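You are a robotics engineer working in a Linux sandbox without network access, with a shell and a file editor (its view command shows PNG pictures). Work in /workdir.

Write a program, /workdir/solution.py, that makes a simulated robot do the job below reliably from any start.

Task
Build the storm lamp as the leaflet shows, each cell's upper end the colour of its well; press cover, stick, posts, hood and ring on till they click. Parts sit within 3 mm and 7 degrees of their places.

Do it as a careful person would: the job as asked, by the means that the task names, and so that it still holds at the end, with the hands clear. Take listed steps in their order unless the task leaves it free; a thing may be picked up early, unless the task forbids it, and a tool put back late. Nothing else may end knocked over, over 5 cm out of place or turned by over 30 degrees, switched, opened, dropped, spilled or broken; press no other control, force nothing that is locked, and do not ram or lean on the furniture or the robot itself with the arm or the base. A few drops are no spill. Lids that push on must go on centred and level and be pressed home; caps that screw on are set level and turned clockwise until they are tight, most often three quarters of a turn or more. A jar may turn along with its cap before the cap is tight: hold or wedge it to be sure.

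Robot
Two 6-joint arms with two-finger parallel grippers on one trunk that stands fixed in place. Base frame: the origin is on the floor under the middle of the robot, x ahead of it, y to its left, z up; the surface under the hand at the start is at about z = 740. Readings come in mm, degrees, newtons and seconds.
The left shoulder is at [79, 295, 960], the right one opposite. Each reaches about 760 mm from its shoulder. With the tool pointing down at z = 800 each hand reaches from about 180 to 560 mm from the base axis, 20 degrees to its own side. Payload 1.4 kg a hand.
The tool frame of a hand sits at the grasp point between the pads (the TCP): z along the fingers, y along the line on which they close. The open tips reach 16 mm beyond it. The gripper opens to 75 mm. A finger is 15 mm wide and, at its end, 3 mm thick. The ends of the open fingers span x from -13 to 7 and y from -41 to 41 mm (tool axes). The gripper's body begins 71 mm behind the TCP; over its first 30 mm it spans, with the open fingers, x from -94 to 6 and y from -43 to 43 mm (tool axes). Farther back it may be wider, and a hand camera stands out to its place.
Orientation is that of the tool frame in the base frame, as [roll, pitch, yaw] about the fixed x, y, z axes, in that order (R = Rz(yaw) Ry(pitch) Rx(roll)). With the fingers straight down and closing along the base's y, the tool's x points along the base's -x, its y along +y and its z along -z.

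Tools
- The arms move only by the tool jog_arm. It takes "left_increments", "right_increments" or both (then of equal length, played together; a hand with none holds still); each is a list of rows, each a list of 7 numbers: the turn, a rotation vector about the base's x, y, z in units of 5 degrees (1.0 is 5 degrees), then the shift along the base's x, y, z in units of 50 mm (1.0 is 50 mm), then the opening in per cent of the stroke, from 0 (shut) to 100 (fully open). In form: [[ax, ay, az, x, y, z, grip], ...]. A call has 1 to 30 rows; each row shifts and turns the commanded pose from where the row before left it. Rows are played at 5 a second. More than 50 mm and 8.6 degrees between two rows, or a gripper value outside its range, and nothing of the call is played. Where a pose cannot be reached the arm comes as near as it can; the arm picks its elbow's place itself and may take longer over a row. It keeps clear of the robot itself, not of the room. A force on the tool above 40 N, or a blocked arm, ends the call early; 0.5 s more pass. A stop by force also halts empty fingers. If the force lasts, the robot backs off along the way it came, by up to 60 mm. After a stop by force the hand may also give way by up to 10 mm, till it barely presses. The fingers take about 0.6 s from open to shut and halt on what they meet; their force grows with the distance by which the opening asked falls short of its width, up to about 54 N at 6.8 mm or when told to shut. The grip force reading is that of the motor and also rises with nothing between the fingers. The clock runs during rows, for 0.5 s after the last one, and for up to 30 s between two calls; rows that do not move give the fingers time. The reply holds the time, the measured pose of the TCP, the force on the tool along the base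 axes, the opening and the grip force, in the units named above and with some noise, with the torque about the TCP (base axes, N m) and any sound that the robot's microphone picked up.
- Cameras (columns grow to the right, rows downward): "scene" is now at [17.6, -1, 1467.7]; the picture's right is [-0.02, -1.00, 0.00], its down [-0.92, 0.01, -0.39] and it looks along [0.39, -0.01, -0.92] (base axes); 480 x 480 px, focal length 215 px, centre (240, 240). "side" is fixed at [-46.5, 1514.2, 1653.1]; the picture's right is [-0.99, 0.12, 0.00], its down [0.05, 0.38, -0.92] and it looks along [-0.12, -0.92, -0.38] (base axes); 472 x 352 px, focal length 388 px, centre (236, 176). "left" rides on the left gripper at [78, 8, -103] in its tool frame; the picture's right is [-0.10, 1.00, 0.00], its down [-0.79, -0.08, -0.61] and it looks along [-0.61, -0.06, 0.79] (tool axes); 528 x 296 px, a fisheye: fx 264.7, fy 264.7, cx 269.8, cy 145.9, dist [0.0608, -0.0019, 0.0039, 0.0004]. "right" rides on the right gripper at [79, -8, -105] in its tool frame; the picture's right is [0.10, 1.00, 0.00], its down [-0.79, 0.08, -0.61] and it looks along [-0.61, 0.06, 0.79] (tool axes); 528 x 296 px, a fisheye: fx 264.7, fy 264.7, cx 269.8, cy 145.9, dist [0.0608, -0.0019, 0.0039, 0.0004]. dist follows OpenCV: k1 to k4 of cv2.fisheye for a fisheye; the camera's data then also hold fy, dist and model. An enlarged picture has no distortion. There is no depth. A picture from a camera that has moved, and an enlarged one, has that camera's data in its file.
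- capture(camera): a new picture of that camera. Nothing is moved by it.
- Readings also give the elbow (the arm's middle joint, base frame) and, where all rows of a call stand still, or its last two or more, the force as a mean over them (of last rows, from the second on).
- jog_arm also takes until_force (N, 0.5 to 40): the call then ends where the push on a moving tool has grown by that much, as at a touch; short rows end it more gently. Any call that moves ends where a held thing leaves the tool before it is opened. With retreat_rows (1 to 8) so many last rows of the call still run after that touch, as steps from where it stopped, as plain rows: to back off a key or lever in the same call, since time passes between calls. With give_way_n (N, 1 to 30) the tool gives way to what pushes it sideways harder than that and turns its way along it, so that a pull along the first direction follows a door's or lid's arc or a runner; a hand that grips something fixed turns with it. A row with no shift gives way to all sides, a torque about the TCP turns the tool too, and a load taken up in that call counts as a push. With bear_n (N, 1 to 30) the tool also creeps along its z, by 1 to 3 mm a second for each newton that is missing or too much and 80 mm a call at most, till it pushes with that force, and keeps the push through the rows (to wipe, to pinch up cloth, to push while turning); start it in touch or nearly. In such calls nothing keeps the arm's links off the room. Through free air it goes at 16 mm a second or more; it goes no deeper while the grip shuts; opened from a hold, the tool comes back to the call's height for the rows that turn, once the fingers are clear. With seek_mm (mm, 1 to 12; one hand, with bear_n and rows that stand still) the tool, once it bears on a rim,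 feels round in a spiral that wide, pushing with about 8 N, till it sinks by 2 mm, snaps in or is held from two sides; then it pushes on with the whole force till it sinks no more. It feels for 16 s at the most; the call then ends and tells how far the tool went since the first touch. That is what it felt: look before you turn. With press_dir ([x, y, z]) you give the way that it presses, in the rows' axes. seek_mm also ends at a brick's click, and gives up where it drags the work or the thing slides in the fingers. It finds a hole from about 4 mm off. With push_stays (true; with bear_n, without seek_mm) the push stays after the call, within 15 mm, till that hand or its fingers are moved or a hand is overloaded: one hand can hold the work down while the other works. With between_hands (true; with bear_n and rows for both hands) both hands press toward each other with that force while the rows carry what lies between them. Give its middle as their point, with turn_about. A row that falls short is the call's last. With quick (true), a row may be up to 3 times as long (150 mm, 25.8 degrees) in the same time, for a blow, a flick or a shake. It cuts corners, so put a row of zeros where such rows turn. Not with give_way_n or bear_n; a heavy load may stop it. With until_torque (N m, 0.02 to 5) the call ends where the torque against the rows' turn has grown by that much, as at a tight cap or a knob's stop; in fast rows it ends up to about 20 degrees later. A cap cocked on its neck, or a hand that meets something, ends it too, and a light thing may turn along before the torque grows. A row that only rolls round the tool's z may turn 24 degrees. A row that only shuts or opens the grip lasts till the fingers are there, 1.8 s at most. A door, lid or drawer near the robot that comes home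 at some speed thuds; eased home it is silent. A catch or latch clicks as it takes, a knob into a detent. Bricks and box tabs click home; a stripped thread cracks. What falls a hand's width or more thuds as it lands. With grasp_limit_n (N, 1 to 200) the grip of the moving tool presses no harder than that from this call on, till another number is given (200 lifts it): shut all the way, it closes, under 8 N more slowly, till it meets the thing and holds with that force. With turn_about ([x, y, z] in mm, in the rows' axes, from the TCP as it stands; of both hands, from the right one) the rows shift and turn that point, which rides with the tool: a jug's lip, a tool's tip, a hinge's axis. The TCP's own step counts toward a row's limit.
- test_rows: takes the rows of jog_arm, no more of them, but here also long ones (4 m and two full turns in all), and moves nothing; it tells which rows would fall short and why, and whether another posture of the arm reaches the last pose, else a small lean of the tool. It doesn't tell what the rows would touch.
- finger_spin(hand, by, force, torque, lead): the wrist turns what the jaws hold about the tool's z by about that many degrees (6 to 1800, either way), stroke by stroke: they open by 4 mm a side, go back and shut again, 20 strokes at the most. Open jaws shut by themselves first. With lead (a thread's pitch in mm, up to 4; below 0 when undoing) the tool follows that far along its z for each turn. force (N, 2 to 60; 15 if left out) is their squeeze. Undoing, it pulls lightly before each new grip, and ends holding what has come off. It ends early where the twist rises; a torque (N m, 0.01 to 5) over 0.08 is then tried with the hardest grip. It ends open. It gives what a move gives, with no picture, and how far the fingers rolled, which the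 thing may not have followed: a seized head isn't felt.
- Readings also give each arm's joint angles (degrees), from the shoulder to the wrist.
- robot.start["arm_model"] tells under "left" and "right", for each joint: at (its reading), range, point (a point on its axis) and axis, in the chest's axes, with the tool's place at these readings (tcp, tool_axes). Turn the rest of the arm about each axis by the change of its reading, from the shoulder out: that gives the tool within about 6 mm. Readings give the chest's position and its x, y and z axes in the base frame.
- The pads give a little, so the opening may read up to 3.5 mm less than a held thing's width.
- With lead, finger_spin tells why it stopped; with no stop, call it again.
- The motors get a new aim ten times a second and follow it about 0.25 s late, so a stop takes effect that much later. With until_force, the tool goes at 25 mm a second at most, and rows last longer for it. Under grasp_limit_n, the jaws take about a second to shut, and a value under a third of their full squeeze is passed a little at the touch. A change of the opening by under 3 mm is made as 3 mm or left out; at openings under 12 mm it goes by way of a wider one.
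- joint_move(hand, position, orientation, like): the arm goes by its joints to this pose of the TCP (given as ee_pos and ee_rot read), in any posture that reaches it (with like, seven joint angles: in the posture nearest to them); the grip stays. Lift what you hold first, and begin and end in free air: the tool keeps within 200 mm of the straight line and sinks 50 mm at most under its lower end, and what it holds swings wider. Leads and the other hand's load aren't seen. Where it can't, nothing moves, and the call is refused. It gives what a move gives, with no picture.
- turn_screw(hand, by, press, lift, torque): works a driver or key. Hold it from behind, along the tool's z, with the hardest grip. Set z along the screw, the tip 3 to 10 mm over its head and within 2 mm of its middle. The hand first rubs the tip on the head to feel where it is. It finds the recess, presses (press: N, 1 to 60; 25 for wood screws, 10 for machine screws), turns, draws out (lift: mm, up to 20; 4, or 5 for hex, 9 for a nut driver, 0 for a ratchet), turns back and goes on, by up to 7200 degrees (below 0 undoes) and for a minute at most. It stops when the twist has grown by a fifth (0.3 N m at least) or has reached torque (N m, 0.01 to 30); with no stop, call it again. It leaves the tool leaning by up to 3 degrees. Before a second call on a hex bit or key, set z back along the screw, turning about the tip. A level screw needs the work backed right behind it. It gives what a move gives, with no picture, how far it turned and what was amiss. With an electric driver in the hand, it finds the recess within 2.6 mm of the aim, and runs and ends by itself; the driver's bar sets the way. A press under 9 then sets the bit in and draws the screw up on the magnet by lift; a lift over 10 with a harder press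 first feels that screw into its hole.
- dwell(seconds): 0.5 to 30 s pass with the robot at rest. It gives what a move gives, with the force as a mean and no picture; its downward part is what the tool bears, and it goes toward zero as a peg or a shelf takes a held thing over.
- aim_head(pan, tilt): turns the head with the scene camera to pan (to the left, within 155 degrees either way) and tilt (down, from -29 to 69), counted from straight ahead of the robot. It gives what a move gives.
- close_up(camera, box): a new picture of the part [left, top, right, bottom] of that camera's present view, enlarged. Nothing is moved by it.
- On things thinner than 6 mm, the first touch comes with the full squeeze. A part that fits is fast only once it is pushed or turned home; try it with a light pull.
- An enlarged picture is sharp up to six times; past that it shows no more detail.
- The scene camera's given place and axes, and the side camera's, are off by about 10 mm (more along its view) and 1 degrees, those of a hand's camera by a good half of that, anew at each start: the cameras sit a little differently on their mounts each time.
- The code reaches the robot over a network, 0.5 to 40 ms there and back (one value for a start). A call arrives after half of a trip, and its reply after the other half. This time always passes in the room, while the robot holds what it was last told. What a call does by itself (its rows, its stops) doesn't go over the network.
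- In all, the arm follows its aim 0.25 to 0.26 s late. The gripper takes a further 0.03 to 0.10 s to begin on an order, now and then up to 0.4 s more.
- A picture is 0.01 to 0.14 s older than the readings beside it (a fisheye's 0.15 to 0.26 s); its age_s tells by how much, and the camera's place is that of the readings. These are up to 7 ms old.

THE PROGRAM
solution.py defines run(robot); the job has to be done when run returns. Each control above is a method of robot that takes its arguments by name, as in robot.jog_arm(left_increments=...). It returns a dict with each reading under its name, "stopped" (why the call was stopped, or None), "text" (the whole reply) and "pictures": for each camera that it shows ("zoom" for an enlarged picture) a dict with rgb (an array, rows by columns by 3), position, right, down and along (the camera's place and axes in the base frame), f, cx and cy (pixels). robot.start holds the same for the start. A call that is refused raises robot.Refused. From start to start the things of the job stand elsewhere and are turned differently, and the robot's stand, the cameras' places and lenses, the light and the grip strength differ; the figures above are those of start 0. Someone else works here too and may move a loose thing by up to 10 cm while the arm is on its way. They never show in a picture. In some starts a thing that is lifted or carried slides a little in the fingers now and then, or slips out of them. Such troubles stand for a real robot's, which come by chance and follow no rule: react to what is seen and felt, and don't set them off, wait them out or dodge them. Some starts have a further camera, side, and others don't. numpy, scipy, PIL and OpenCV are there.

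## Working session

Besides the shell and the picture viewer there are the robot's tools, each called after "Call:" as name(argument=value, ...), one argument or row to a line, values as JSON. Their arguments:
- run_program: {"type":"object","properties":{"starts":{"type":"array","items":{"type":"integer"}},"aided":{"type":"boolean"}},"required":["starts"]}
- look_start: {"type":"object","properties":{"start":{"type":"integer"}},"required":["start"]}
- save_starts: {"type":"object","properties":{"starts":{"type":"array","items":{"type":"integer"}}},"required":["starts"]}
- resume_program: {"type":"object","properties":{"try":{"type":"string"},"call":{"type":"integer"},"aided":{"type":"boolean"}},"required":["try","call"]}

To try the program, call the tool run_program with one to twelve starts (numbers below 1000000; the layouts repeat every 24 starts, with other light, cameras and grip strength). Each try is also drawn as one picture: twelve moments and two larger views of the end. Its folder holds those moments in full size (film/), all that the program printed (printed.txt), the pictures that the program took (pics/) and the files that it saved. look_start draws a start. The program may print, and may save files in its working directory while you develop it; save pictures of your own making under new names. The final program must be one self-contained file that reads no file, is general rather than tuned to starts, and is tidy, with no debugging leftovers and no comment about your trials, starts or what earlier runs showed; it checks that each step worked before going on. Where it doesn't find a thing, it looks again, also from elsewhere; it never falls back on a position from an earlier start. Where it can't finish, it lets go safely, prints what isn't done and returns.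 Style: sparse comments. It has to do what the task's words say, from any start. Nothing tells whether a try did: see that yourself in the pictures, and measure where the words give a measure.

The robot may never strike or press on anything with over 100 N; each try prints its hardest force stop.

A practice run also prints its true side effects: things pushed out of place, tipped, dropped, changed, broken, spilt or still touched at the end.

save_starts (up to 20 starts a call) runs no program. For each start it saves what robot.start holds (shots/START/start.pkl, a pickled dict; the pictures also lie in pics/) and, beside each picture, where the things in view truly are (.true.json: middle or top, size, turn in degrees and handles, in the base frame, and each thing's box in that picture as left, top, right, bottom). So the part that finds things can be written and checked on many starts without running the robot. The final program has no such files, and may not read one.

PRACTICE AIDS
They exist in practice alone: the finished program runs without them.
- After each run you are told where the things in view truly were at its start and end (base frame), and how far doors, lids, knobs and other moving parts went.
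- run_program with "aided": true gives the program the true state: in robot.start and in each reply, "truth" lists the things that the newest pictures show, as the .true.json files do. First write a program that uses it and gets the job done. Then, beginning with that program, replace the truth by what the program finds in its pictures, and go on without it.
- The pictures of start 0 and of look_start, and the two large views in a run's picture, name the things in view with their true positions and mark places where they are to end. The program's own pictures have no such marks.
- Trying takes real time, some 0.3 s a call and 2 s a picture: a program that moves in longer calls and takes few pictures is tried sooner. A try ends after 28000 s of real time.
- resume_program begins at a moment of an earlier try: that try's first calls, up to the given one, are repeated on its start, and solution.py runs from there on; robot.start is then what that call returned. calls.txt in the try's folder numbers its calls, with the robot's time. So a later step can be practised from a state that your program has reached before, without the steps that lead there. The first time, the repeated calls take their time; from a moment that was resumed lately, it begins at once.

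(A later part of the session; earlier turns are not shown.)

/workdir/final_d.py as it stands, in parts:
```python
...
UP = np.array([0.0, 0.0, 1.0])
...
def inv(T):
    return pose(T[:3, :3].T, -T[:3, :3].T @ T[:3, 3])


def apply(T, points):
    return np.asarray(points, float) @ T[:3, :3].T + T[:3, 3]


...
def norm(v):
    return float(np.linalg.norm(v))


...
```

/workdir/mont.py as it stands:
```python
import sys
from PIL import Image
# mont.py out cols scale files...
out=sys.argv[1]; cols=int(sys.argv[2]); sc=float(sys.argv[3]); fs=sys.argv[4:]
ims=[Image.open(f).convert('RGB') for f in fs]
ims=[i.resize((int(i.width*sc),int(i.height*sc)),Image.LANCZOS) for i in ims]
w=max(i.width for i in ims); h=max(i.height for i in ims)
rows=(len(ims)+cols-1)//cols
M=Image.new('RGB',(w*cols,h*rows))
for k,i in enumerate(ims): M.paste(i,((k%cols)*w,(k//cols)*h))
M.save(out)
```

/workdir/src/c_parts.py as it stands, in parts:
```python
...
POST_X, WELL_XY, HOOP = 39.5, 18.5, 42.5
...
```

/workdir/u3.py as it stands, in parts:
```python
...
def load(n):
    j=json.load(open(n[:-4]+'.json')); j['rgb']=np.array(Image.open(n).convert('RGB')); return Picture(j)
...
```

```bash
cd /workdir && grep -n "TROUBLE\|inject\|DROP\|drop" runs/053_start2/log.txt | cut -c1-160 | head -40; echo; grep -n "TROUBLE\|inject\|DROP\|drop\|pass\|width" runs/053_start13/log.txt | cut -c1-160 | tail -30; cat devlib.py | head -150
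```

```text
100:154 TROUBLE the right arm was stopped
106:166 TROUBLE the right arm was stopped
499:472 INJECT drop globe [337. -92. 889.]
503:474 TROUBLE the globe is not where it should be
604:593 INJECT drop post [365.  99. 786.]
605:595 TROUBLE the post is not where it should be
803:890 TROUBLE the post is not where it should be
817:917 TROUBLE the post is not where it should be
941:1109 TROUBLE the post is not where it should be
1045:1217 TROUBLE the post cannot be brought to its place
1047:1218 TROUBLE the post cannot be brought to its place
1051:1223 TROUBLE the post is not where it should be

491:479 INJECT drop globe [ 418. -282.  789.]
493:481 TROUBLE the globe is not where it should be
509:510 width 56.80
511:512 plan pass 5.71 left 30.00 [ 281.  -140.7  908. ]
524:530 width 57.40
578:595 width 8.40
650:649 width 8.40
720:693 width 36.50
722:700 INJECT drop hood [ 454. -171.  918.]
724:702 TROUBLE the hood is not where it should be
733:722 width 37.10
824:784 width 14.80
825:784 TROUBLE the ring is not where it should be
840:823 width 18.80
842:825 plan pass 8.89 right 17.96 [ 410.   -68.7 1037. ]
856:849 width 0.00
857:851 TROUBLE the ring was not handed over
865:877 width 19.10
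867:879 plan pass 6.98 right 20.00 [351.4 131.8 963.5]
881:904 width 0.00
882:906 TROUBLE the ring was not handed over
883:908 plan pass 6.68 right 20.00 [285.6 115.5 956.2]
897:931 width 0.00
898:933 TROUBLE the ring was not handed over
906:961 width 19.10
908:963 plan pass 9.07 right 10.00 [248.9  77.7 909.7]
922:987 width 0.00
923:989 TROUBLE the ring was not handed over
924:991 plan pass 10.19 right 20.00 [ 465.  -100.1 1068.6]
937:1015 width 42.90
# development harness: logging, overlays, truth, checkpoints
from lib import *
class Link:
    def __init__(s,robot,n=0): s.r=robot; s.start=robot.start; s.n=n; s.truth={}; s.Refused=robot.Refused; s.keep(robot.start)
    def keep(s,r):
        if r.get('truth'):
            new=r['truth']['things'] if isinstance(r['truth'],dict) else r['truth']; names={t['name'] for t in new}
            s.things=[t for t in s.__dict__.get('things',[]) if t['name'] not in names]+list(new)
            for t in (r['truth']['things'] if isinstance(r['truth'],dict) else r['truth']):
                if t['name'] in NAMES and 8<t['tilt'] and t['centre'][2]<800 and not (t['name']=='carrying ring' and t['centre'][2]<750):
                    key=(t['name'],round(t['tilt']/10),round(t['centre'][0]/20),round(t['centre'][1]/20))
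                    if key not in s.truth: s.truth[key]=1; print(s.n,'TRUTH',t['name'],t['centre'],t['tilt'],file=LOG)
    def __getattr__(s,k):
        if k.startswith('_') or k in('r','last','things'): raise AttributeError(k)
        def f(**kw):
            s.n+=1; r=getattr(s.r,k)(**kw); s.keep(r)
            if k=='test_rows' and 'every row' not in r['text']: print('   ',s.n,'TEST',r['text'][:600],file=LOG)
            if k=='jog_arm' and fmt(r['text']) not in('','heard: snap') and not (r['stopped'] or 'out of reach' in r['text']): print('   ',s.n,'TEXT',fmt(r['text'])[:300],file=LOG)
            if k=='jog_arm' and (r['stopped'] or 'out of reach' in r['text']): print(s.n,'STOP',fmt(r['text'])[:500],file=LOG)
            return r
        return f
    def __getstate__(s): return {'n':s.n}
LOG=open('log.txt','a',buffering=1)
def fmt(w):
    if isinstance(w,str) and '\n' in w: return ' | '.join(l[:110] for l in w.split('\n') if not l.startswith(('left','right','chest','head','time','stops so')) or 'reach' in l)
    return '%.2f'%w if isinstance(w,float) else str(np.round(w,1)) if isinstance(w,np.ndarray) else str(w)
KEEP=True; FURNISH=True
class Dev:
    def say(s,*w): print(s.robot.n,*map(fmt,w),file=LOG)
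    def mind(s,body,camera,sight,info): sight.surprise=body.surprise(camera,sight.T,info)
    def note(s,pic,body,shape,T,sight):
        print('   ',s.robot.n,pic.arm.side[0],body.kind,'score %.2f n %d sur %.0f'%(sight.score,sight.count,getattr(sight,'surprise',-1)),gap(T,sight.T).round(1),file=LOG)
        os.makedirs('ov',exist_ok=True)
        pic.im=draw(pic,[(shape,sight.T)],1,s.scenery(pic.arm.camera,body),getattr(pic,'im',None),9,(255,0,255) if sight.score>.2 else (0,0,255))
        Image.fromarray(pic.im).save('ov/%04d.jpg'%s.robot.n,quality=88)
        if KEEP:
            os.makedirs('fits',exist_ok=True); c=pic.arm.camera
            pic.fits={**getattr(pic,'fits',{}),(body.kind,body.cols.start):(T,sight.T,sight.score)}
            data=dict(png=cv2.imencode('.png',pic.rgb)[1],f=pic.f,dist=pic.dist,cx=pic.centre[0]+.5,cy=pic.centre[1]+.5,right=pic.read[:3,0],down=pic.read[:3,1],along=pic.read[:3,2],position=pic.read[:3,3])
            pickle.dump(dict(data=data,side=pic.arm.side,fits=pic.fits,parts={(p.kind,p.cols.start):p.place(c) for p in s.parts},hands=[(round(a.width),a.place(c)) for a in s.arms],cam=c.place()),open('fits/%04d.pkl'%s.robot.n,'wb'))
    def mark(s,name):
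        pickle.dump(s,open('ck_%s_%d.pkl'%(name,s.robot.n),'wb')); s.say('=====',name,'t=%.0f'%time.process_time())
    def versus(s,*parts):
        for p in parts:
            c=[T for n,T,_ in getattr(s.robot,'last',[]) if n==p.kind]
            if c:
                T=min(c,key=lambda T:norm(T[:3,3]-p.place()[:3,3])); s.say('TRUE',p.kind,T[:3,3],yaw_of(T),'est-true',p.place()[:3,3]-T[:3,3])
def resume(robot,file):
    J=pickle.load(open('/workdir/runs/'+file,'rb')); J.robot.__init__(robot,J.robot.n)
    if not hasattr(J,'reached'): J.reached=[]; J.leaflet=J.get('board')[0].T[1,3]-155
    for a in J.arms: a.unsure=getattr(a,'unsure',variance([3]*3+[.1]*15))
    for p in J.parts: p.shape=SHAPES[p.kind] if p.kind!='base' else p.shape
    return J

class J(Dev,Builder): pass
def go(robot,ck=None):
    if isinstance(ck,list):
        ck=min(ck,key=lambda c:sum(norm(a.read_pose[:3,3]-robot.start[a.side+'_ee_pos']) for a in pickle.load(open('/workdir/runs/'+c,'rb')).arms)); print(ck)
    j=resume(robot,ck) if ck else J(Link(robot))
    if ck and j.area is not None and FURNISH: j.furnish()
    if ck and not hasattr(j,'astray'): j.astray=[]; j.attempt=0
    try:
        if not ck: j.prepare()
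        j.build(); print('DONE',j.robot.n)
    except Trouble as e: print('FAILED',j.robot.n,e)
    j.withdraw()
    print('troubles:',[l.strip()[:70] for l in open('log.txt') if 'TROUBLE' in l][:6])

def record():
    drive=Arm.drive; F=open('moves.pkl','ab')
    def d(s,path,push=None,learn=True):
        q0,L=s.q.copy(),s.learnt.copy(); c,way=s.commands(path,push); t=drive(s,path,push,learn)
        pickle.dump(dict(n=s.robot.n,side=s.side,q0=q0,path=np.array(path),cmd=c,way=way,q=s.q.copy(),learnt=L,push=push,learn=learn,load=s.load and s.load.kind,force=s.force,command=s.command,read=s.read_pose),F); F.flush()
        return t
    Arm.drive=d
def inject(kinds,seed=0):
    drive=Arm.drive; rng=np.random.default_rng(seed); kinds=list(kinds)
    def d(s,path,push=None,learn=True):
        if s.load is not None and s.load.kind in kinds and not push and len(path)>7 and np.abs(path[-1]-s.q).max()>12:
            kinds.remove(s.load.kind); k=max(2,int(len(path)*rng.uniform(.15,.75))); drive(s,path[:k],None,False)
            print(s.robot.n,'INJECT drop',s.load.kind,s.load.place()[:3,3].round(),file=LOG); s.grip(s.span+12); s.grip(0)
        return drive(s,path,push,learn)
    Arm.drive=d

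def truth_near(j,part):
    name={'red cell':'lamp cell','black cell':'lamp cell'}.get(part.kind) or [k for k,v in NAMES.items() if v==part.kind][0]
    return [(t['centre'],t['tilt']) for t in getattr(j.robot,'things',[]) if t['name']==name]
def stress(robot,kinds,seed):
    j=J(Link(robot)); rng=np.random.default_rng(seed); j.persist(j.survey,'survey'); j.chart(); j.mark('s0'); res=[]
    def take(part):
        part.seat=None; ways=j.takes(part,part.place())
        if not ways: raise Astray(part) if j.attempt%3==1 else Trouble('no grasp')
        _,arm,G=ways[0]; j.say('take',part.kind,ways[0][0],tilt_of(part.place())); j.pick(arm,part,G); return True
    for kind in kinds:
        part=j.get(kind)[rng.integers(len(j.get(kind)))]; j.astray=[]
        try:
            j.persist(lambda:take(part),'first take'); arm=part.parent
            j.park(j.other(arm))
            for _ in range(60):
                G=j.root.place()@at(*rng.normal(0,15,2),{'red cell':51,'black cell':51,'cover':72}.get(kind,100),rng.uniform(0,360))
                goal=arm.posture(G@inv(part.T)) if not part.sideways else arm.posture(at(*(G[:3,3]-part.place()[:3,3]))@arm.place())
                path=j.plan_travel(arm,goal) if j.elbow_room(arm,goal)>5 else None
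                if path is not None: break
            else: path=arm.straight(lifted(arm.place(),20))
            k=int(len(path)*rng.uniform(.1,1)); rows=arm.rows(arm.commands(path)[0][:k+3])[0]; arm.command=arm.rows(arm.commands(path)[0][:k+3])[1]
            rows=[r[:6]+[0 if i<len(rows)-3 else min(100,(arm.span+14)/.75)] for i,r in enumerate(rows)]
            arm.load=None; arm.opening=min(75,arm.span+14); arm.jog(rows,path[:k+3]); arm.relax(); part.attach(None); n0=j.robot.n
            j.say('DROP',kind,part.place()[:3,3]); j.mark('drop'); j.astray=[part]; j.attempt=1
            try: j.recover(); found='found'
            except Trouble as e: found='LOST'
            mid=apply(part.place(),part.shape.middle); tr=min(truth_near(j,part),key=lambda t:norm(mid-t[0]),default=None)
            r='%s %s %d calls est %s tilt %.0f true %s'%(kind,found,j.robot.n-n0,mid.round(),tilt_of(part.place()),tr if found=='found' else truth_near(j,part))
            if found=='found':
                j.astray=[]
                def again():
                    if part.parent is None: take(part)
                    if part.kind in TOPPLES and not part.sideways: part.parent.grip(40); part.parent.load=None; j.parts.remove(part); return True
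                    j.put_back(part.parent); return True
                try: j.persist(again,'again'); r+=' | ok (%d)'%j.attempt
                except Trouble as e: r+=' | '+str(e)
            else: j.parts.remove(part)
        except Trouble as e: r='%s: %s'%(kind,e)
        j.say('RESULT',r); print(r)
        for arm in j.arms:
            if arm.load is not None: arm.grip(60); j.parts.remove(arm.load); arm.load=None

def shifts(plan,seed):
    """falsify the belief: plan = {step: what}, what in 'lamp','board','part'"""
    rng=np.random.default_rng(seed); plan=dict(plan); fit,put_in=J.fit,J.put_in
    def move(j,group,main,spin):
        others=[pc for p in j.parts if p not in group and p.parent not in j.arms and not any(p.parent is g or (p.parent and p.parent.parent is g) for g in group) for pc in bulk(p)]
        sides=ConvexHull(j.area).equations
        for k in range(4000):
            a,r=rng.uniform(0,6.3),rng.uniform(max(12,70-k/40),100); c=main.place()[:3,3]
            M=at(c[0]+r*np.cos(a),c[1]+r*np.sin(a),0,rng.uniform(-spin,spin))@at(-c[0],-c[1])
            B=part_balls(main.kind,M@main.place()) if main.kind!='board' else np.c_[apply(M@main.place(),box(range(-130,131,26),(-70,0,70),(9,))),np.zeros(33)]
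            if (distances(B[:,:3],others)-B[:,3]).min()>4 and (B[:,:2]@sides[:,:2].T+sides[:,2]).max()<15: break
        else: return j.say('INJECT none')
        for p in group:
            if p.parent is None: p.T=M@p.T
        j.say('INJECT shift',main.kind,main.place()[:3,3]-c,yaw_of(M))
    def f(j,part,seats):
        what=plan.get(12-len(j.todo))
        if what=='board':
            del plan[12-len(j.todo)]; move(j,[p for p in j.parts if p.parent is None and j.over_board(p.T[:3,3])],j.get('board')[0],12)
        if what=='part' and not j.over_board(part.place()[:3,3]):
            del plan[12-len(j.todo)]; move(j,[part],part,60)
        return fit(j,part,seats)
    def g(j,arm):
        if plan.get(12-len(j.todo))=='lamp':
```

```bash
cd /workdir && sed -n 808,950p runs/053_start13/log.txt | cut -c1-150
```

```text
    768 r post score 0.43 n 88 sur 1 [-0.1  0.3  0.3 -0.  -0.1 -0.1]
    768 r globe score 0.45 n 14 sur 0 [ 0.2 -0.7  0.3  0.   0.  -0. ]
    768 r hood score 0.45 n 538 sur 0 [-0.3  0.1  0.4 -0.  -0.1  0. ]
    769 l cover score 0.37 n 341 sur 3 [-0.7  1.1 -0.1  0.   0.1 -0.2]
    769 l post score 0.33 n 34 sur 1 [ 0.5  0.1  0.1 -0.2  0.1  0. ]
    769 l post score 0.38 n 91 sur 0 [ 0.   0.7  0.2 -0.1  0.  -0.1]
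    769 l globe score 0.53 n 99 sur 4 [-1.3 -0.5  1.3 -0.  -0.  -0. ]
    769 l hood score 0.52 n 249 sur 1 [-0.2  0.2 -0.4 -0.   0.1  0. ]
769   off [ 0.   0.  -0.1  0.  -0.   0. ] [2.1 1.2 5.9]
769 left at [ 0.   0.  -0.1  0.  -0.   0. ] True
769 ===== s11 t=197
769 plan ring 7.67 left 30.95
    776 l ring score 0.35 n 351 sur 3 [-1.2 -2.6  0.8 -0.5  0.6  0.4]
    778 l ring score 0.35 n 355 sur 0 [-0.5 -0.3  0.4 -0.1  0.   0.1]
    780 l ring score 0.35 n 342 sur 1 [-0.7 -0.8  0.6 -0.   0.   0.1]
784 TRUTH carrying ring [513.0, -80.0, 750.0] 89
784 width 14.80
784 TROUBLE the ring is not where it should be
789 view 132 1.33
792 find ring [512.4 -71.5] 0.34 [526.9 -46.  754.2] 100.60 0.49 [528.8 -42.8 752.3] 102.74
792 view 49 1.31
    795 r ring score 0.42 n 141 sur 0 [-0.6  1.2  2.3 -1.4 -2.4  0. ]
795 pin ring 1 [527.9 -44.8 752.9] 101.27
797 view 28 1.83
801 pin ring 1 [527.9 -44.8 752.9] 101.27
804 view 85 1.33
    807 r ring score 0.39 n 140 sur 5 [-2.   0.2 -3.6 -0.3  0.2 -0.5]
807 pin ring 2 [526.9 -43.7 753.7] 101.03
807 plan ring 7.42 left 30.95
    812 l ring score 0.34 n 347 sur 3 [-0.7 -1.4  1.2 -0.5  0.3  1. ]
    816 l ring score 0.34 n 354 sur 3 [-1.4 -1.2  1.2 -0.1 -0.1  0.6]
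    819 l ring score 0.36 n 352 sur 1 [ 0.3  0.3  0.5 -0.   0.1  0.6]
823 width 18.80
    825 l ring score 0.42 n 316 sur 4 [-0.1 -2.5  1.  -3.6  0.8  0.8]
825 plan pass 8.89 right 17.96 [ 410.   -68.7 1037. ]
    829 l ring score 0.33 n 333 sur 1 [-0.6  1.7 -0.1  1.4  0.6  0.2]
    832 l ring score 0.47 n 284 sur 2 [ 0.2 -0.7  0.1 -0.6 -0.5  0.4]
    832 l hand score 0.54 n 62 sur 3 [ 2.5 -0.6 -0.2  0.7 -0.1  0.5]
    833 r ring score 0.23 n 262 sur 3 [ 0.4 -0.5 -0.  -0.5 -0.7 -0.6]
    833 r hand score 0.44 n 84 sur 3 [ 0.9 -0.3 -1.6  0.6  0.3 -0. ]
    838 l ring score 0.45 n 285 sur 1 [ 0.1 -0.   0.1 -0.2 -0.4  0.3]
    838 l hand score 0.49 n 104 sur 5 [ 2.3 -0.   0.7 -0.3 -0.3 -1. ]
    839 r ring score 0.23 n 237 sur 6 [-0.5 -0.5 -0.9  0.  -0.6 -0.2]
    839 r hand score 0.47 n 57 sur 1 [-0.9 -0.1 -0.6  0.4  0.1 -0.2]
    844 l ring score 0.44 n 284 sur 3 [ 0.2 -0.1  0.1 -0.2 -0.6  0.4]
    844 l hand score 0.38 n 165 sur 1 [ 0.7  0.8  0.3  0.4 -0.3  0.3]
    845 r ring score 0.27 n 257 sur 7 [ 0.6  1.  -1.5  0.  -0.7 -1.1]
    845 r hand score 0.49 n 55 sur 1 [-0.5  0.  -0.4  0.1 -0.2 -0.4]
849 width 0.00
851 TROUBLE the ring was not handed over
858 TRUTH carrying ring [415.0, 185.0, 784.0] 101
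    859 l ring score 0.46 n 307 sur 1 [ 0.9 -1.3  0.2 -1.  -1.7  0.8]
    866 l ring score 0.42 n 329 sur 0 [ 0.2  0.2  0.8 -0.5  0.3  1.1]
866 plan ring 3.40 left nan
    870 l ring score 0.42 n 286 sur 1 [-0.5 -0.8 -0.6 -0.2 -0.3  0.4]
    873 l ring score 0.40 n 287 sur 1 [-0.4  1.2 -0.2  0.6  0.3 -0.2]
    875 l ring score 0.40 n 288 sur 0 [-0.1  0.5  0.2  0.1  0.1 -0.1]
877 width 19.10
    879 l ring score 0.39 n 292 sur 1 [ 0.1 -0.2  0.3 -0.8 -0.7 -0.7]
879 plan pass 6.98 right 20.00 [351.4 131.8 963.5]
881 TRUTH carrying ring [343.0, 160.0, 784.0] 95
    884 l ring score 0.50 n 291 sur 0 [-0.3  0.1  0.1  0.4  0.5 -0.4]
    887 l ring score 0.56 n 261 sur 0 [-0.1  0.1  0.   0.1  0.  -0.1]
    888 r ring score 0.20 n 256 sur -1 [ 2.1  1.  -0.4  0.8  0.3 -0.4]
    888 r hand score 0.36 n 116 sur 5 [ 0.1 -2.7  0.   0.6  1.4  0.1]
    893 l ring score 0.56 n 261 sur 0 [-0.1  0.1  0.   0.   0.  -0.2]
    893 l hand score 0.47 n 88 sur 5 [ 3.9  1.3  0.3 -0.1 -0.4 -0.6]
    894 r ring score 0.19 n 257 sur -1 [-1.2 -1.4 -1.9  0.3  0.4 -0.9]
    894 r hand score 0.46 n 89 sur 8 [-1.7  1.4  1.5 -0.3  0.3  0.7]
    899 l ring score 0.52 n 263 sur 0 [-0.1  0.1  0.1 -0.   0.  -0.3]
    899 l hand score 0.34 n 154 sur 2 [1.8 0.1 0.2 0.6 0.  0.4]
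    900 r ring score 0.20 n 254 sur 6 [-0.6  0.6 -2.1  0.2  0.5 -0.7]
    900 r hand score 0.48 n 84 sur 1 [-0.7  0.3  0.  -0.5 -0.2  0.1]
904 width 0.00
906 TROUBLE the ring was not handed over
908 plan pass 6.68 right 20.00 [285.6 115.5 956.2]
    911 l ring score 0.51 n 292 sur 1 [ 0.   0.1  0.1 -0.4 -0.1 -0.9]
    914 l ring score 0.57 n 263 sur 0 [-0.1  0.1  0.   0.1  0.1 -0.4]
    914 l hand score 0.43 n 48 sur 12 [ 3.2  3.9  2.3 -0.8 -0.   0.4]
    915 r ring score 0.19 n 253 sur -1 [-2.  -1.9 -2.7  0.9  0.5 -0.1]
    915 r hand score 0.41 n 108 sur 15 [-2.3  2.1  2.  -0.5  1.2  0.1]
    920 l ring score 0.57 n 262 sur 0 [-0.   0.1  0.   0.   0.  -0.4]
    920 l hand score 0.42 n 103 sur 3 [ 0.1 -1.  -1.3 -0.2 -0.4  0.4]
    921 r ring score 0.21 n 249 sur 5 [-0.3  0.3 -0.6  0.9  0.4 -1.1]
    921 r hand score 0.50 n 111 sur 1 [ 0.6  0.1 -0.3 -0.5 -0.3  0.3]
    926 l ring score 0.57 n 262 sur 0 [-0.1  0.3  0.2 -0.1 -0.  -0.3]
    926 l hand score 0.38 n 187 sur 6 [-0.4 -0.7 -0.3 -0.2  0.1  1.6]
    927 r ring score 0.22 n 251 sur 4 [-0.2  1.9 -0.7  0.5  0.4 -1.1]
    927 r hand score 0.52 n 103 sur 0 [-0.6  0.2 -0.8 -0.2 -0.1 -0.2]
931 width 0.00
933 TROUBLE the ring was not handed over
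939 TRUTH carrying ring [403.0, 174.0, 792.0] 100
    941 l ring score 0.35 n 292 sur 0 [-0.   0.2  0.2 -0.4 -0.1 -0.4]
    947 l ring score 0.33 n 275 sur 0 [ 0.   0.2  0.7  0.7 -0.1  0.9]
947 plan ring 3.37 left 0.00
    951 l ring score 0.30 n 290 sur 2 [ 1.3 -0.1  0.7 -0.7 -0.1 -0.6]
    954 l ring score 0.31 n 288 sur 1 [-0.7  0.4 -0.4 -0.1 -0.  -0. ]
    959 l ring score 0.30 n 288 sur 3 [ 0.5  0.2  0.5 -0.4 -0.2 -2.1]
961 width 19.10
    963 l ring score 0.33 n 296 sur 1 [-0.2  0.8  1.3 -0.4 -0.2  0.8]
963 plan pass 9.07 right 10.00 [248.9  77.7 909.7]
    967 l ring score 0.45 n 295 sur 0 [ 0.   0.3  0.3 -0.2  0.   0.7]
    970 l ring score 0.51 n 261 sur 0 [-0.   0.3  0.1  0.2  0.   0.2]
    970 l hand score 0.43 n 30 sur 4 [ 4.1  0.6  0.1 -0.1  0.2  0.3]
    971 r ring score 0.20 n 255 sur -1 [ 2.1 -1.1  0.1  0.6  0.  -0.1]
    971 r hand score 0.21 n 165 sur 7 [-0.6 -1.8  1.7  0.2 -0.3  0.3]
    976 l ring score 0.51 n 261 sur 0 [-0.   0.2  0.1  0.2  0.   0. ]
    976 l hand score 0.28 n 117 sur 4 [ 2.1  1.1  1.   0.1 -0.2  0.5]
    977 r ring score 0.20 n 248 sur -1 [ 0.  -1.1 -0.3  0.6  0.3 -0.1]
    977 r hand score 0.24 n 157 sur 2 [-0.9  0.2  1.3  0.2 -0.2 -0.4]
    982 l ring score 0.48 n 260 sur 0 [-0.   0.1  0.   0.2  0.   0.1]
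    982 l hand score 0.31 n 165 sur 1 [ 1.1  0.3  0.1 -0.6  0.5 -0.2]
    983 r ring score 0.21 n 244 sur 3 [-0.3  0.  -0.4  0.9  0.4  0.1]
    983 r hand score 0.30 n 105 sur 2 [ 0.1  0.4  0.1  0.2  0.6 -0.6]
987 width 0.00
989 TROUBLE the ring was not handed over
991 plan pass 10.19 right 20.00 [ 465.  -100.1 1068.6]
    995 l ring score 0.37 n 294 sur 0 [ 0.  -0.4 -0.  -0.7  0.1  0.3]
    998 l ring score 0.43 n 260 sur 0 [-0.  -0.1 -0.1  0.1  0.1  0.3]
    999 r ring score 0.25 n 245 sur 12 [-1.5  2.4 -3.3  1.1  0.9 -1.5]
    999 r hand score 0.19 n 155 sur -1 [-0.3  0.2 -0.4 -0.2  0.6 -0.6]
    1004 l ring score 0.44 n 260 sur 0 [ 0.  -0.2 -0.1 -0.2 -0.1  0.6]
    1004 l hand score 0.39 n 86 sur 1 [ 1.4  0.4 -1.  -0.1  0.   0.2]
    1005 r ring score 0.23 n 249 sur 2 [-0.2 -0.1 -0.3  0.4  0.  -0.9]
    1005 r hand score 0.31 n 107 sur 0 [-0.3  0.1 -0.3 -0.   0.4  0. ]
    1010 l ring score 0.43 n 259 sur 0 [ 0.  -0.2 -0.1 -0.1 -0.1  0.6]
    1010 l hand score 0.33 n 175 sur 5 [ 1.  -0.8  0.8  0.8  0.1  0.9]
    1011 r ring score 0.23 n 254 sur 4 [ 0.   0.8 -0.6  0.9  0.2 -0.8]
    1011 r hand score 0.34 n 106 sur 1 [ 0.2  0.2 -1.4 -0.1 -0.2  0.1]
1015 width 42.90
1022 view 55 1.70
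    1025 r ring score 0.40 n 301 sur 1 [-0.2  0.1 -1.2  0.7  0.1 -0.2]
    1026 r hood score 0.44 n 614 sur 13 [-1.8 -5.1  0.3  0.3 -0.   0.4]
    1026 r cover score 0.33 n 60 sur 1 [-0.  -0.3 -0.   0.2 -0.  -0.1]
    1026 r post score 0.54 n 32 sur 2 [-0.  -0.3  0.4  0.  -0.2  0.1]
    1026 r post score 0.56 n 19 sur 1 [-0.3 -0.1  0.2  0.1 -0.1  0. ]
    1026 r ring score 0.42 n 257 sur 0 [-0.1  0.2 -0.2  0.1  0.1  0.1]
    1027 l hood score 0.48 n 450 sur 4 [ 0.5 -1.9 -0.3  0.2  0.1  0.5]
    1027 l cover score 0.45 n 34 sur 0 [ 0.1  0.2  0.1 -0.  -0.  -0. ]
    1027 l post score 0.41 n 48 sur 0 [ 0.1 -0.1  0.   0.1 -0.1  0. ]
    1027 l globe score 0.45 n 36 sur 5 [-1.1 -0.6  0.3  0.2  0.3  0. ]
    1027 l ring score 0.38 n 89 sur 1 [ 0.4 -0.4  0.  -0.4  0.1 -0.9]
1027   off [11.1  2.  12.  -1.5 -2.3 -1.4] [ 1.6 -0.1  0.2]
```

```bash
cd /workdir && ls runs/053_start13/ov | awk '$0>="0830" && $0<="1015"' | tr '\n' ' '; python mont.py m.png 4 0.75 runs/053_start13/ov/{0844,0845,0899,0900,0926,0927,0982,0983,1010,1011}.jpg; grep -c "" runs/053_start13/calls.txt; sed -n 845,852p runs/053_start13/calls.txt | cut -c1-300
```

```text
0832.jpg 0833.jpg 0838.jpg 0839.jpg 0844.jpg 0845.jpg 0859.jpg 0866.jpg 0870.jpg 0873.jpg 0875.jpg 0879.jpg 0884.jpg 0887.jpg 0888.jpg 0893.jpg 0894.jpg 0899.jpg 0900.jpg 0911.jpg 0914.jpg 0915.jpg 0920.jpg 0921.jpg 0926.jpg 0927.jpg 0941.jpg 0947.jpg 0951.jpg 0954.jpg 0959.jpg 0963.jpg 0967.jpg 0970.jpg 0971.jpg 0976.jpg 0977.jpg 0982.jpg 0983.jpg 0995.jpg 0998.jpg 0999.jpg 1004.jpg 1005.jpg 1010.jpg 1011.jpg 1144
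845 1376.3 s close_up
846 1378.3 s jog_arm
847 1380.0 s jog_arm
848 1381.7 s jog_arm
849 1384.0 s jog_arm
850 1385.7 s jog_arm
851 1390.2 s jog_arm
852 1390.3 s test_rows
```

View /workdir/m.png

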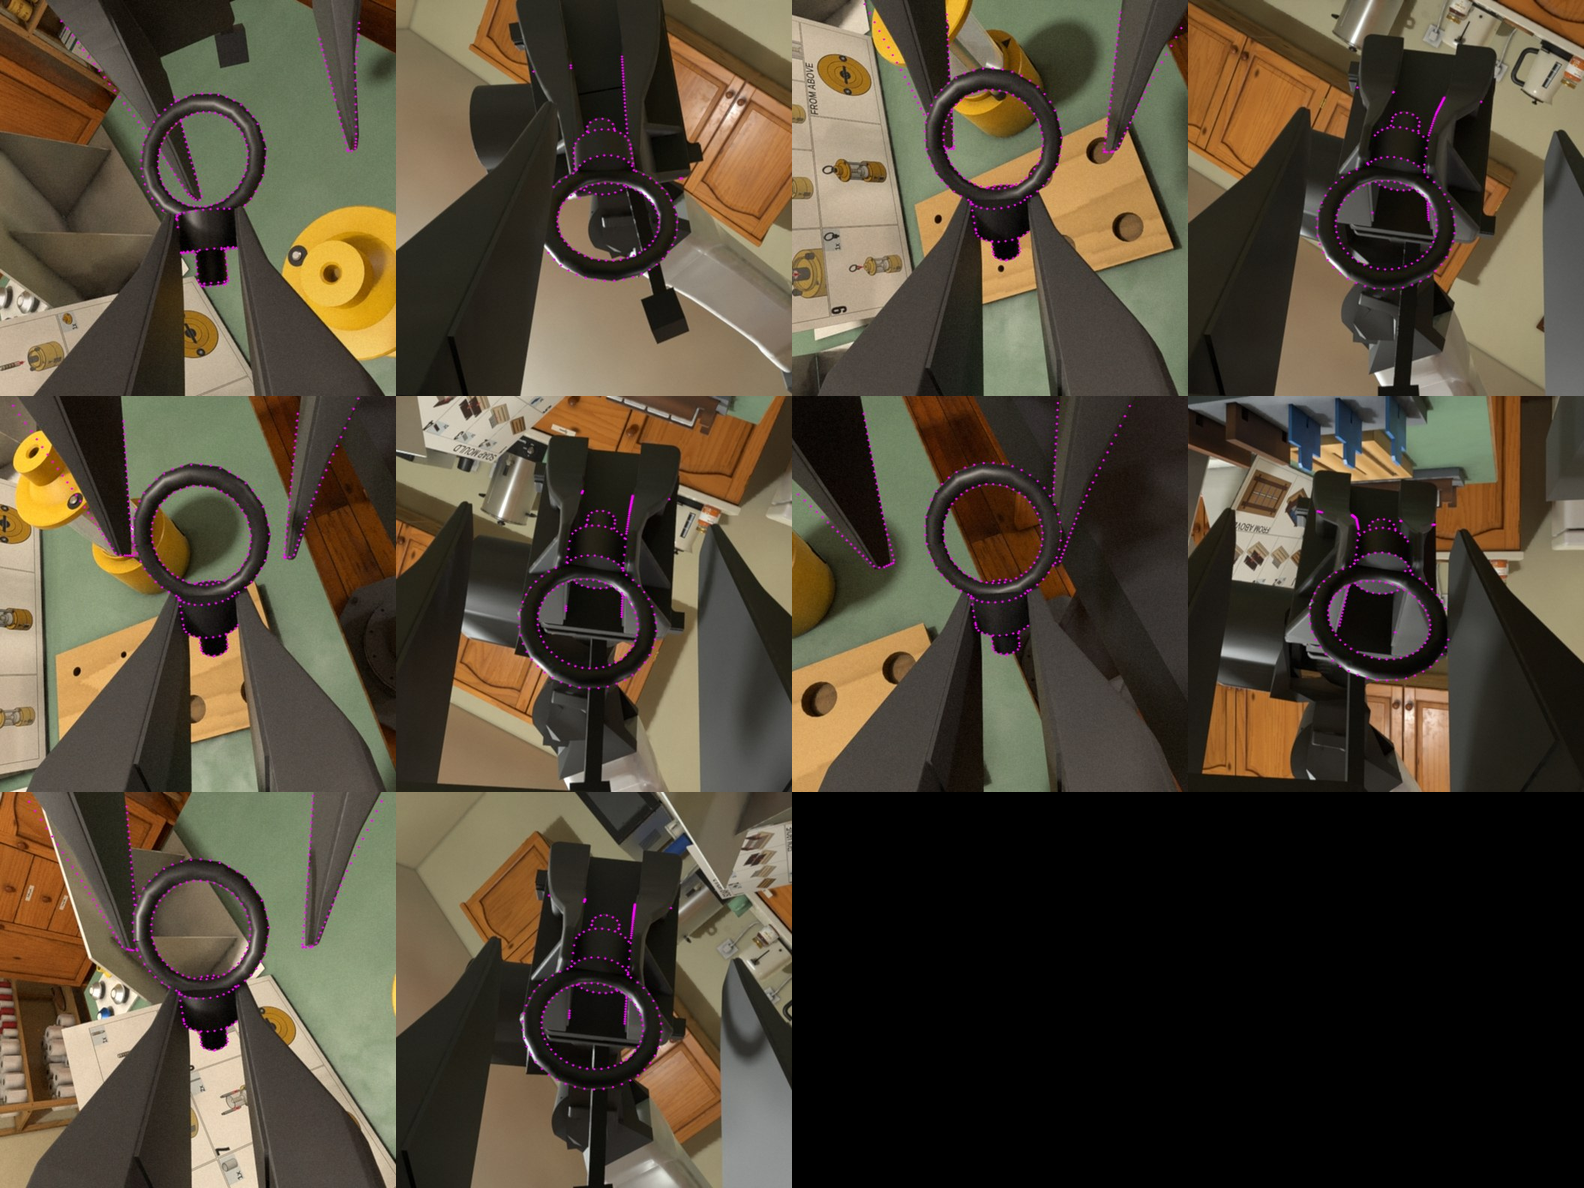

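```bash
cd /workdir && sed -n 95,258p src/f_arm.py; grep -n "GRIPS\|SIDES\|HOOP" src/c_parts.py; ls runs/053_start13/ck*; cat dev_solution.py
```

```text
        stand = Body(world, "stand", None, nudge(self.chain.shoulder, [4, 0, -1, 0, -0.8, 0]), (7, 4, 3, 0.3, 0.3, 0.5))
        super().__init__(world, "hand", stand, np.eye(4), (1, 0.4, 0.4, 1.8, 2, 2) + (DRIFT,) * 6)
        self.error = np.array([0, 0, 0.5] + [0.0] * 9)
        self.q, self.play, self.learnt = None, np.zeros(6), np.zeros((2, 6))
        self.unsure = variance([1] * 3 + [0.1] * 15)
        self.read(robot.start)
        self.command, self.opening, self.snaps = self.read_pose, STROKE, 0
        self.load, self.span = None, 0
        self.mount = inv(self.read_pose) @ Picture(robot.start["pictures"][side]).read
        self.camera = Body(world, "camera", self, self.mount, (3.5, 3.5, 7, 0.6, 0.6, 0.6))

    def correct(self, d):
        self.error += d
        q = self.q + self.bias(self.q) + self.play
        self.T, J = self.chain.pose(q), self.chain.rates(q)
        self.rates = np.tile(np.vstack([self.T[:3, :3].T @ J[:3], self.T[:3, :3].T @ J[3:]]), 2)

    def bias(self, q):
        return self.error[:6] + self.error[6:] + FLEX * self.chain.weight(q)

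    def read(self, reply, path=()):
        side, chain = self.side, self.chain
        self.read_pose = pose(Rotation.from_euler("xyz", reply[side + "_ee_rot"], degrees=True).as_matrix(),
                              reply[side + "_ee_pos"])
        self.width = reply[side + "_width"]
        self.force = np.array(reply.get(side + "_mean force", reply[side + "_contact_force"]))
        q = (np.array(reply[side + "_joint angles"])[JOINTS] - SQUARE) * chain.signs
        q += np.linalg.pinv(chain.rates(q)[:3]) @ (self.read_pose - chain.shoulder @ chain.pose(q))[:3, 3]
        self.follow(q, path)

    def follow(self, q, path=()):
        """The joints have gone along a path to the readings q: take up their play and drift."""
        steps = np.diff([q if self.q is None else self.q, *path, q], axis=0)
        for d in steps:
            self.play = np.clip(self.play - d, -PLAY, PLAY)
        moved, P = np.abs(steps).sum(0), self.world.P
        keep, cols = np.exp(-moved / 15), np.arange(6, 12) + self.cols.start
        P[cols] *= keep[:, None]
        P[:, cols] *= keep
        P[cols, cols] += DRIFT ** 2 * (1 - keep ** 2) + 0.04 ** 2 * np.minimum(1, moved / 0.3)
        self.error[6:] *= keep
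        self.q = q
        self.correct(0)

    def posture(self, T):
        """The joint readings at which the tool truly has these poses."""
        q = self.chain.angles(inv(self.parent.T) @ T)
        return q - self.bias(q) - self.play

    def pose_at(self, q):
        return self.parent.T @ self.chain.pose(q + self.bias(q) + self.play)

    def lag(self, q, way):
        """How far the command must lead joints that move this way (0: that are to rest)."""
        weight = self.chain.weight(q)
        friction = [0.53, 0.39, 0.34, 0.72, 0.8, 0.79] + np.abs(weight) * [0, 0.12, 0.125, 0.3, 0.2, 0.2]
        sag = [0, -0.07, -0.1, 0.12, 0, 0] + weight * [0, -0.01, -0.02, -0.23, -0.97, -0.3]
        return sag + self.learnt[0] + way * (friction + self.learnt[1])

    def rows(self, commands):
        """The rows that take the commanded pose through these joint commands."""
        rows, last = [], self.command
        for T in self.chain.shoulder @ self.chain.pose(np.array(commands)):
            shift, spin = T[:3, 3] - last[:3, 3], turn_of(T[:3, :3] @ last[:3, :3].T)
            n = int(max(norm(shift) / 48, norm(spin) / 8.3)) + 1
            rows += [[*map(float, spin / n / 5), *map(float, shift / n / 50), self.opening / STROKE * 100]] * n
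            last = T
        return rows, last

    def commands(self, path, push=None):
        steps = np.diff([self.q, *path], axis=0)
        ways = np.sign(steps) * (np.abs(steps).sum(0) > 0.06)
        commands = np.array(path) + self.lag(np.array(path), ways)
        if push:
            force, point = push
            torque = np.degrees(self.chain.rates(path[-1], point)[:3].T @ force) / 1000
            commands += np.linspace(0, 1, len(path) + 1)[1:, None] * torque / STIFFNESS
        return commands, ways[-1]

    def allowed(self, path):
        """Whether the robot's own check lets the arm take this path."""
        commands = self.commands(path)[0]
        rows = self.rows(commands[::-1][::len(path) // 24 + 1][::-1])[0]
        return "every row" in self.robot.test_rows(**{self.side + "_increments": rows[:30]})["text"]

    def jog(self, rows, path=(), **options):
        """Play rows; returns the reply's text, and whether all of them were played."""
        text = ""
        for i in range(0, len(rows), 30):
            reply = self.robot.jog_arm(**{self.side + "_increments": rows[i:i + 30]}, **options)
            text += reply["text"]
            whole = not reply["stopped"] and "out of reach" not in reply["text"]
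            if not whole:
                break
        self.read(reply, path if whole else ())
        self.snaps += "snap" in text
        if not whole:
            self.command = self.read_pose
            self.unsure[:6, :6] += variance([3, 3, 3, 0.8, 0.8, 0.8])
        if self.load is not None and self.opening == 0 and self.width < self.span / 2 - 1:
            part, self.load = self.load, None
            part.attach(None)
            raise Astray(part)
        return text, whole

    def drive(self, path, push=None, learn=True):
        """Follow a path of joint readings, at its end with a force on a point of the tool."""
        commands, way = self.commands(path, push)
        ease = [] if push else [path[-1] + self.lag(path[-1], 0)]
        rows, self.command = self.rows([*commands, *[commands[-1]] * 3, *ease])
        text, whole = self.jog(rows, path)
        if not whole and not push:
            raise Trouble("the %s arm was stopped" % self.side)
        if learn and not push and way.any():
            self.learn(np.clip(path[-1] - self.q, -0.7, 0.7), way)
        return text

    def learn(self, short, way):
        """Correct the commanded pose, the sag and the friction by how far the joints have fallen short."""
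        H = np.hstack([np.linalg.pinv(self.chain.rates(self.q)), np.eye(6), np.diag(way)])[way != 0]
        P = self.unsure + variance([0.12] * 3 + [0.005] * 3 + [0.02] * 6 + [0.005] * 6)
        gain = P @ H.T @ np.linalg.inv(H @ P @ H.T + 0.04 * np.eye(len(H)))
        d, self.unsure = gain @ short[way != 0], P - gain @ H @ P
        self.command = pose(turn(-d[3:6]) @ self.command[:3, :3], self.command[:3, 3] - d[:3])
        self.learnt = self.learnt * [[0.99], [1]] + d[6:].reshape(2, 6)

    def relax(self):
        self.drive([self.q] * 2, learn=False)

    def straight(self, T, pace=6):
        """The path of a straight move of the tool to T, at pace mm a row."""
        here = self.place()
        d = gap(here, T)
        n = int(max(norm(d[:3]) / pace, norm(d[3:]) / 4)) + 2
        path = self.posture(np.array([nudge(here, d * (k + 1) / n) for k in range(n)]))
        if self.chain.slack(path).min() < min(1, self.chain.slack(self.q) - 0.5):
            raise Trouble("out of the %s arm's reach" % self.side)
        return path

    def move(self, T, pace=6, **options):
        return self.drive(self.straight(T, pace), **options)

    def trim(self, T, point, slack, tries=5):
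        """Bring a point of the tool onto its place at T by the fewest joints; slack per axis in mm and degrees."""
        for attempt in range(tries + 1):
            here = self.place()
            miss = np.r_[apply(T, point) - apply(here, point), turn_of(T[:3, :3] @ here[:3, :3].T)] / slack
            if norm(miss) < 1 or attempt == tries:
                return attempt
            J, options = self.chain.rates(self.q, point) / np.array(slack)[:, None], []
            for use in itertools.product((0, 1), repeat=6):
                A = J * use
                d = np.linalg.solve(A.T @ A + 0.02 * np.eye(6), A.T @ miss)
                if any(use) and (np.abs(d) > 0.07).sum() == sum(use):
                    options.append((norm(miss - A @ d) ** 2 + ((A * SCATTER) ** 2).sum(), d))
            if not options:
                return attempt
            d = min(options, key=lambda option: option[0])[1]
            d += (self.play + np.sign(d) * PLAY) * (d != 0)
            self.drive([self.q + d / 2, self.q + d])

    def grip(self, opening, force=200):
        self.opening = min(opening, STROKE)
        self.jog([[0] * 6 + [self.opening / STROKE * 100]] * (7 if opening == 0 else 4), grasp_limit_n=force)
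5:POST_X, WELL_XY, HOOP = 39.5, 18.5, 42.5
95:                  hoop=(HOOP, 18.85, 2.9)),
104:SIDES = {"red cell": (90, 13, 26, 13), "black cell": (90, 13, 26, 13), "stick": (90, 8, 16, 26),
107:         for kind, (tilt, height, *_) in SIDES.items()}
126:GRIPS = {"cover": (24, 44, 200), "hood": (38, 18, 200), "stick": (16, 50, 200),
150:    return kind in SIDES and tilt_of(T) > 55
runs/053_start13/ck_s0_105.pkl
runs/053_start13/ck_s10_682.pkl
runs/053_start13/ck_s11_769.pkl
runs/053_start13/ck_s12_1139.pkl
runs/053_start13/ck_s1_149.pkl
runs/053_start13/ck_s2_201.pkl
runs/053_start13/ck_s3_267.pkl
runs/053_start13/ck_s4_312.pkl
runs/053_start13/ck_s5_362.pkl
runs/053_start13/ck_s6_420.pkl
runs/053_start13/ck_s7_465.pkl
runs/053_start13/ck_s8_584.pkl
runs/053_start13/ck_s9_636.pkl
import sys; sys.path.insert(0,'/workdir')
from devlib import *
def run(robot): go(robot)
```

```bash
cd /workdir && cat src/h_eyes.py; sed -n 1,150p src/c_parts.py | grep -n "ring" 
```

```text
# ---------------------------------------------------------------- looking

class Eyes(Room):
    """Pictures of the hand cameras, fitted into the filter."""

    def __init__(self, robot):
        super().__init__(robot)
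        self.lens = {}
        rest = robot.dwell(seconds=2)
        for arm in self.arms:
            arm.read(rest)
            self.lens[arm] = Picture(robot.capture(camera=arm.side)["pictures"][arm.side])
            arm.mount = arm.camera.T = inv(arm.chain.shoulder @ arm.chain.pose(arm.q)) @ self.lens[arm].read

    def picture(self, arm, point=None, radius=0):
        """The whole view, or an enlarged one of radius mm round a point of the room."""
        if point is None:
            pic = Picture(self.robot.capture(camera=arm.side)["pictures"][arm.side])
        else:
            lens, P = self.lens[arm], apply(inv(arm.camera.place()), point)
            half = int(np.clip(lens.f * np.arctan(radius / norm(P)), 44, 147))
            x, y = np.clip(lens.pixel(P), half, lens.limit - half).astype(int).tolist()
            reply = self.robot.close_up(camera=arm.side, box=[x - half, y - half, x + half, y + half])
            pic = Picture(reply["pictures"]["zoom"])
        arm.follow(arm.chain.angles(inv(arm.chain.shoulder) @ pic.read @ inv(arm.mount)))
        pic.arm = arm
        return pic

    def scenery(self, camera, *skip):
        """What may hide a part from a camera."""
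        things = [(part.shape, part.place(camera)) for part in self.parts if part not in skip]
        things.append((SHAPES["robot"], inv(camera.place())))
        hands = [(hand_shape(round(arm.width), True), arm.place(camera)) for arm in self.arms if arm not in skip]
        return things + hands

    def match(self, pic, shape, T, doubt, others):
        """The best fit of a shape near the pose T; None where the picture should not show it."""
        edges = Edges(pic, shape, T, others)
        if len(edges.u) < 14:
            return None
        J = edges.rates()
        blur, start = np.sqrt(((J @ doubt) * J).sum(1).mean()), T
        if blur > 3.5:
            draws = self.random.multivariate_normal(np.zeros(6), doubt, int(min(24, 2 * blur)))
            guesses = [T] + [nudge(T, 1.3 * d) for d in draws]
            start = search(pic, shape, guesses, 2.5 * blur * edges.mm, others)[0][1]
        return refine(pic, shape, T, np.linalg.inv(6 * doubt), others, np.clip(1.5 * blur, 2, 4), start)

    def sense(self, pic, body, least=0.15):
        """Fit one body in a picture and correct the filter. Returns the score, or None if it is out of view."""
        camera, is_hand = pic.arm.camera, body in self.arms
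        shape = hand_shape(round(body.width), False) if is_hand else body.shape
        T, others = body.place(camera), self.scenery(camera, body)
        sight = self.match(pic, shape, T, body.doubt(camera) + variance([0.6, 0.6, 0.6, 0.4, 0.4, 0.4]), others)
        if sight is None:
            return None
        if sight.score < 0.22 and not is_hand:
            wider = self.match(pic, shape, T, body.doubt(camera) + variance([2.5, 2.5, 2.5, 2, 2, 2]), others)
            sight = wider if wider.score > 1.25 * sight.score else sight
        believed = sight.score < least or self.take_in(pic, body, sight)
        self.note(pic, body, shape, T, sight)
        return sight.score * believed

    def take_in(self, pic, body, sight, movable=True):
        """Correct the filter by a fit. In an unexpected place only a clear fit is believed: the part has moved."""
        camera, line = pic.arm.camera, inv(sight.T)[:3, 3]
        error = variance([0.15, 0.15, 0.15, 0.2, 0.2, 0.2]) * (9 if body in self.arms else 1)
        error[:3, :3] += np.outer(line, line) * 0.007 ** 2
        info = np.linalg.solve(np.eye(6) + sight.info @ error, sight.info)
        self.mind(body, camera, sight, info)
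        if body.surprise(camera, sight.T, info) > 20 and body not in self.arms:
            if not movable or sight.score * min(1, sight.count / 45) < 0.22:
                return False
            level = body.level()
            moved = np.abs(gap(body.place(camera) @ level, sight.T @ level))
            body.loosen(moved * (1 if body.parent else [1, 1, 0, 0, 0, 1]), level)
        body.observe(camera, sight.T, info / max(1, body.surprise(camera, sight.T, info) / 20))
        return True

    def mind(self, *args):
        pass

    def note(self, *args):
        pass

    def say(self, *words):
        pass

    def look(self, arm, point, radius, *bodies, least=0.15):
        pic = self.picture(arm, point, radius)
        return [self.sense(pic, body, least) for body in bodies]

    def visible(self, arm, T, points):
        """What share of the points the arm's camera sees from each pose of the tool."""
        other, cameras = self.other(arm), T @ arm.camera.T
        eyes, rays = cameras[:, None, :3, 3], points - cameras[:, None, :3, 3]
        seen = self.lens[arm].shows(self.lens[arm].pixel(rays @ cameras[:, :3, :3]), 8) & ~hidden_by_robot(eyes, points)
        hand = hand_shape(round(arm.opening), True)
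        depth, _ = hand.cast(arm.camera.T[:3, 3], unit(rays @ T[:, :3, :3]).reshape(-1, 3))
        seen &= np.isinf(depth).reshape(seen.shape)
        centres, radii = arm_balls(other, other.q, hand_balls(other.width))
        lengths, offsets = np.linalg.norm(rays, axis=2), centres - eyes
        along = unit(rays) @ np.swapaxes(offsets, 1, 2)
        seen &= ~(((offsets ** 2).sum(2)[:, None] - along ** 2 < radii ** 2) & (along < lengths[..., None])).any(2)
        return seen.mean(1)

    def viewpoints(self, arm, points, distance, side=None, later=()):
        """Clear postures from which the arm's camera sees these points, best first.

        With side, it looks across that direction; later are postures that the other arm will take.
        """
        n, draw, other, middle = 4000, self.random.uniform, self.other(arm), points.mean(0)
        heading = np.degrees(np.arctan2(*(middle - arm.parent.T[:3, 3])[1::-1]))
        R = Rotation.from_euler("ZY", np.c_[heading + draw(-100, 100, n), draw(-50, 20, n)], degrees=True).as_matrix()
        T = np.tile(np.eye(4), (n, 1, 1))
        T[:, :3, :3] = R = R @ hand_axes(0)
        sights = unit(np.c_[-np.tan(np.radians(draw(20, 48, n))), draw(-0.9, 0.9, n), np.ones(n)])
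        reach = distance * draw(1, 2, n)
        T[:, :3, 3] = middle - (R @ (arm.mount[:3, 3] + sights * reach[:, None])[..., None])[..., 0]
        q = arm.posture(T)
        ok = arm.chain.slack(q) > 6
        q, T, reach = q[ok], T[ok], reach[ok]
        lines = unit(middle - (T @ arm.camera.T)[:, :3, 3])
        cost = reach / distance + np.abs(q - arm.q).max(1) / 150 + 5 * (1 - self.visible(arm, T, points))
        if side is None:
            cost += 3 * (lines[:, 2] + 0.87) ** 2
        else:
            cost += 2 * (lines @ unit(side * [1, 1, 0])) ** 2 + 6 * (lines[:, 2] + 0.42) ** 2
        found, hand = [], hand_balls(arm.opening)
        for batch in np.array_split(np.argsort(cost), len(q) // 150 + 1):
            balls = arm_balls(arm, q[batch], hand)
            room = np.min([self.clearance(arm, q[batch], self.obstacles(), hand)]
                          + [apart(balls, arm_balls(other, p)) - 5 for p in (other.q, *later)], axis=0)
            found += [(cost[i] + max(0, 28 - r) / 15, i) for i, r in zip(batch, room) if r > 12]
            if len(found) > 20:
                break
        self.say("view", len(found), min(found)[0] if found else None)
        return [q[i] for _, i in sorted(found)]

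    def view(self, arm, points, distance, side=None, later=()):
        arm.opening = 4
        for q in self.viewpoints(arm, np.array(points), distance, side, later)[:3]:
            path = self.plan_travel(arm, q)
            if path is not None:
                arm.drive(path)
                return True
        return False
94:    "ring": Shape([(0, 0, (0, 0, "K", 4, 0, "K", 5, 1, "K", 5, 11.8, "K", 10, 11.8, "K", 10, 24.1, "K", 0, 24.1))],
99:COUNTS = {"board": 1, "base": 1, "cover": 1, "hood": 1, "globe": 1, "reflector": 1, "ring": 1,
105:         "post": (90, 5, 10, 47), "globe": (90, 28.5, 57, 30), "ring": (100.6, 8.6, 20, 17.5)}
122:    "ring": [(0, 0, 0, 0, 10, 0, 24), (0, 0, 19, 0, 3, 24, 64.5)],
128:         "post": (10, 80, 200), "ring": (44, 35, 200)}
141:    "ring": ("hood", 20, 12, 8, 28),
143:CLICKS = ("cover", "stick", "post", "hood", "ring")
144:TOPPLES = ("stick", "post", "ring")
145:KEYED = ("base", "cover", "hood", "ring")
```

```bash
cd /workdir && cat > v1.py <<'E'
import sys; from devlib import *
d=sys.argv[1]
for n in sys.argv[2:]:
    f=pickle.load(open('runs/%s/fits/%04d.pkl'%(d,int(n)),'rb'))
    R=[T for (k,_),T in f['parts'].items() if k=='ring'][0]
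    out=[]
    for w,H in f['hands']:
        if w>30: out.append((w,'hoop in tool',apply(inv(H)@R,HOOP*UP).round(1),'axis',(inv(H)@R)[:3,2].round(2),'x',(inv(H)@R)[:3,0].round(2)))
    print(n,f['side'],out,'dist',norm(apply(R,HOOP*UP)).round())
E
python v1.py 053_start13 832 838 844 845 887 893 899 900 926 927 982 983 1010 1011; sed -n 120,135p src/c_parts.py
```

```text
    "globe": [(0, 0, 0, 0, 28.5, 0, 89)],
    "post": [(0, 0, 0, 0, 5, 0, 98)],
    "ring": [(0, 0, 0, 0, 10, 0, 24), (0, 0, 19, 0, 3, 24, 64.5)],
}

# Width at the grip, height of the fingertips on the part, squeeze (N).
GRIPS = {"cover": (24, 44, 200), "hood": (38, 18, 200), "stick": (16, 50, 200),
         "red cell": (26, 35, 200), "black cell": (26, 35, 200), "reflector": (31.5, 16, 20), "globe": (57, 72, 20),
         "post": (10, 80, 200), "ring": (44, 35, 200)}

# What takes each part and the height of its seat on that. Then heights over the seat: where
# the part enters, where it comes to rest unpressed, and from where it comes straight down.
SEATS = {
    "red cell": ("base", 6, 27.7, 0, 45),
    "black cell": ("base", 6, 27.7, 0, 45),
    "cover": ("base", 25.7, 8, 2.5, 46),Traceback (most recent call last):
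  File "/workdir/v1.py", line 9, in <module>
    print(n,f['side'],out,'dist',norm(apply(R,HOOP*UP)).round())
                                 ^^^^^^^^^^^^^^^^^^^^^^^^^^^^
AttributeError: 'float' object has no attribute 'round'
```

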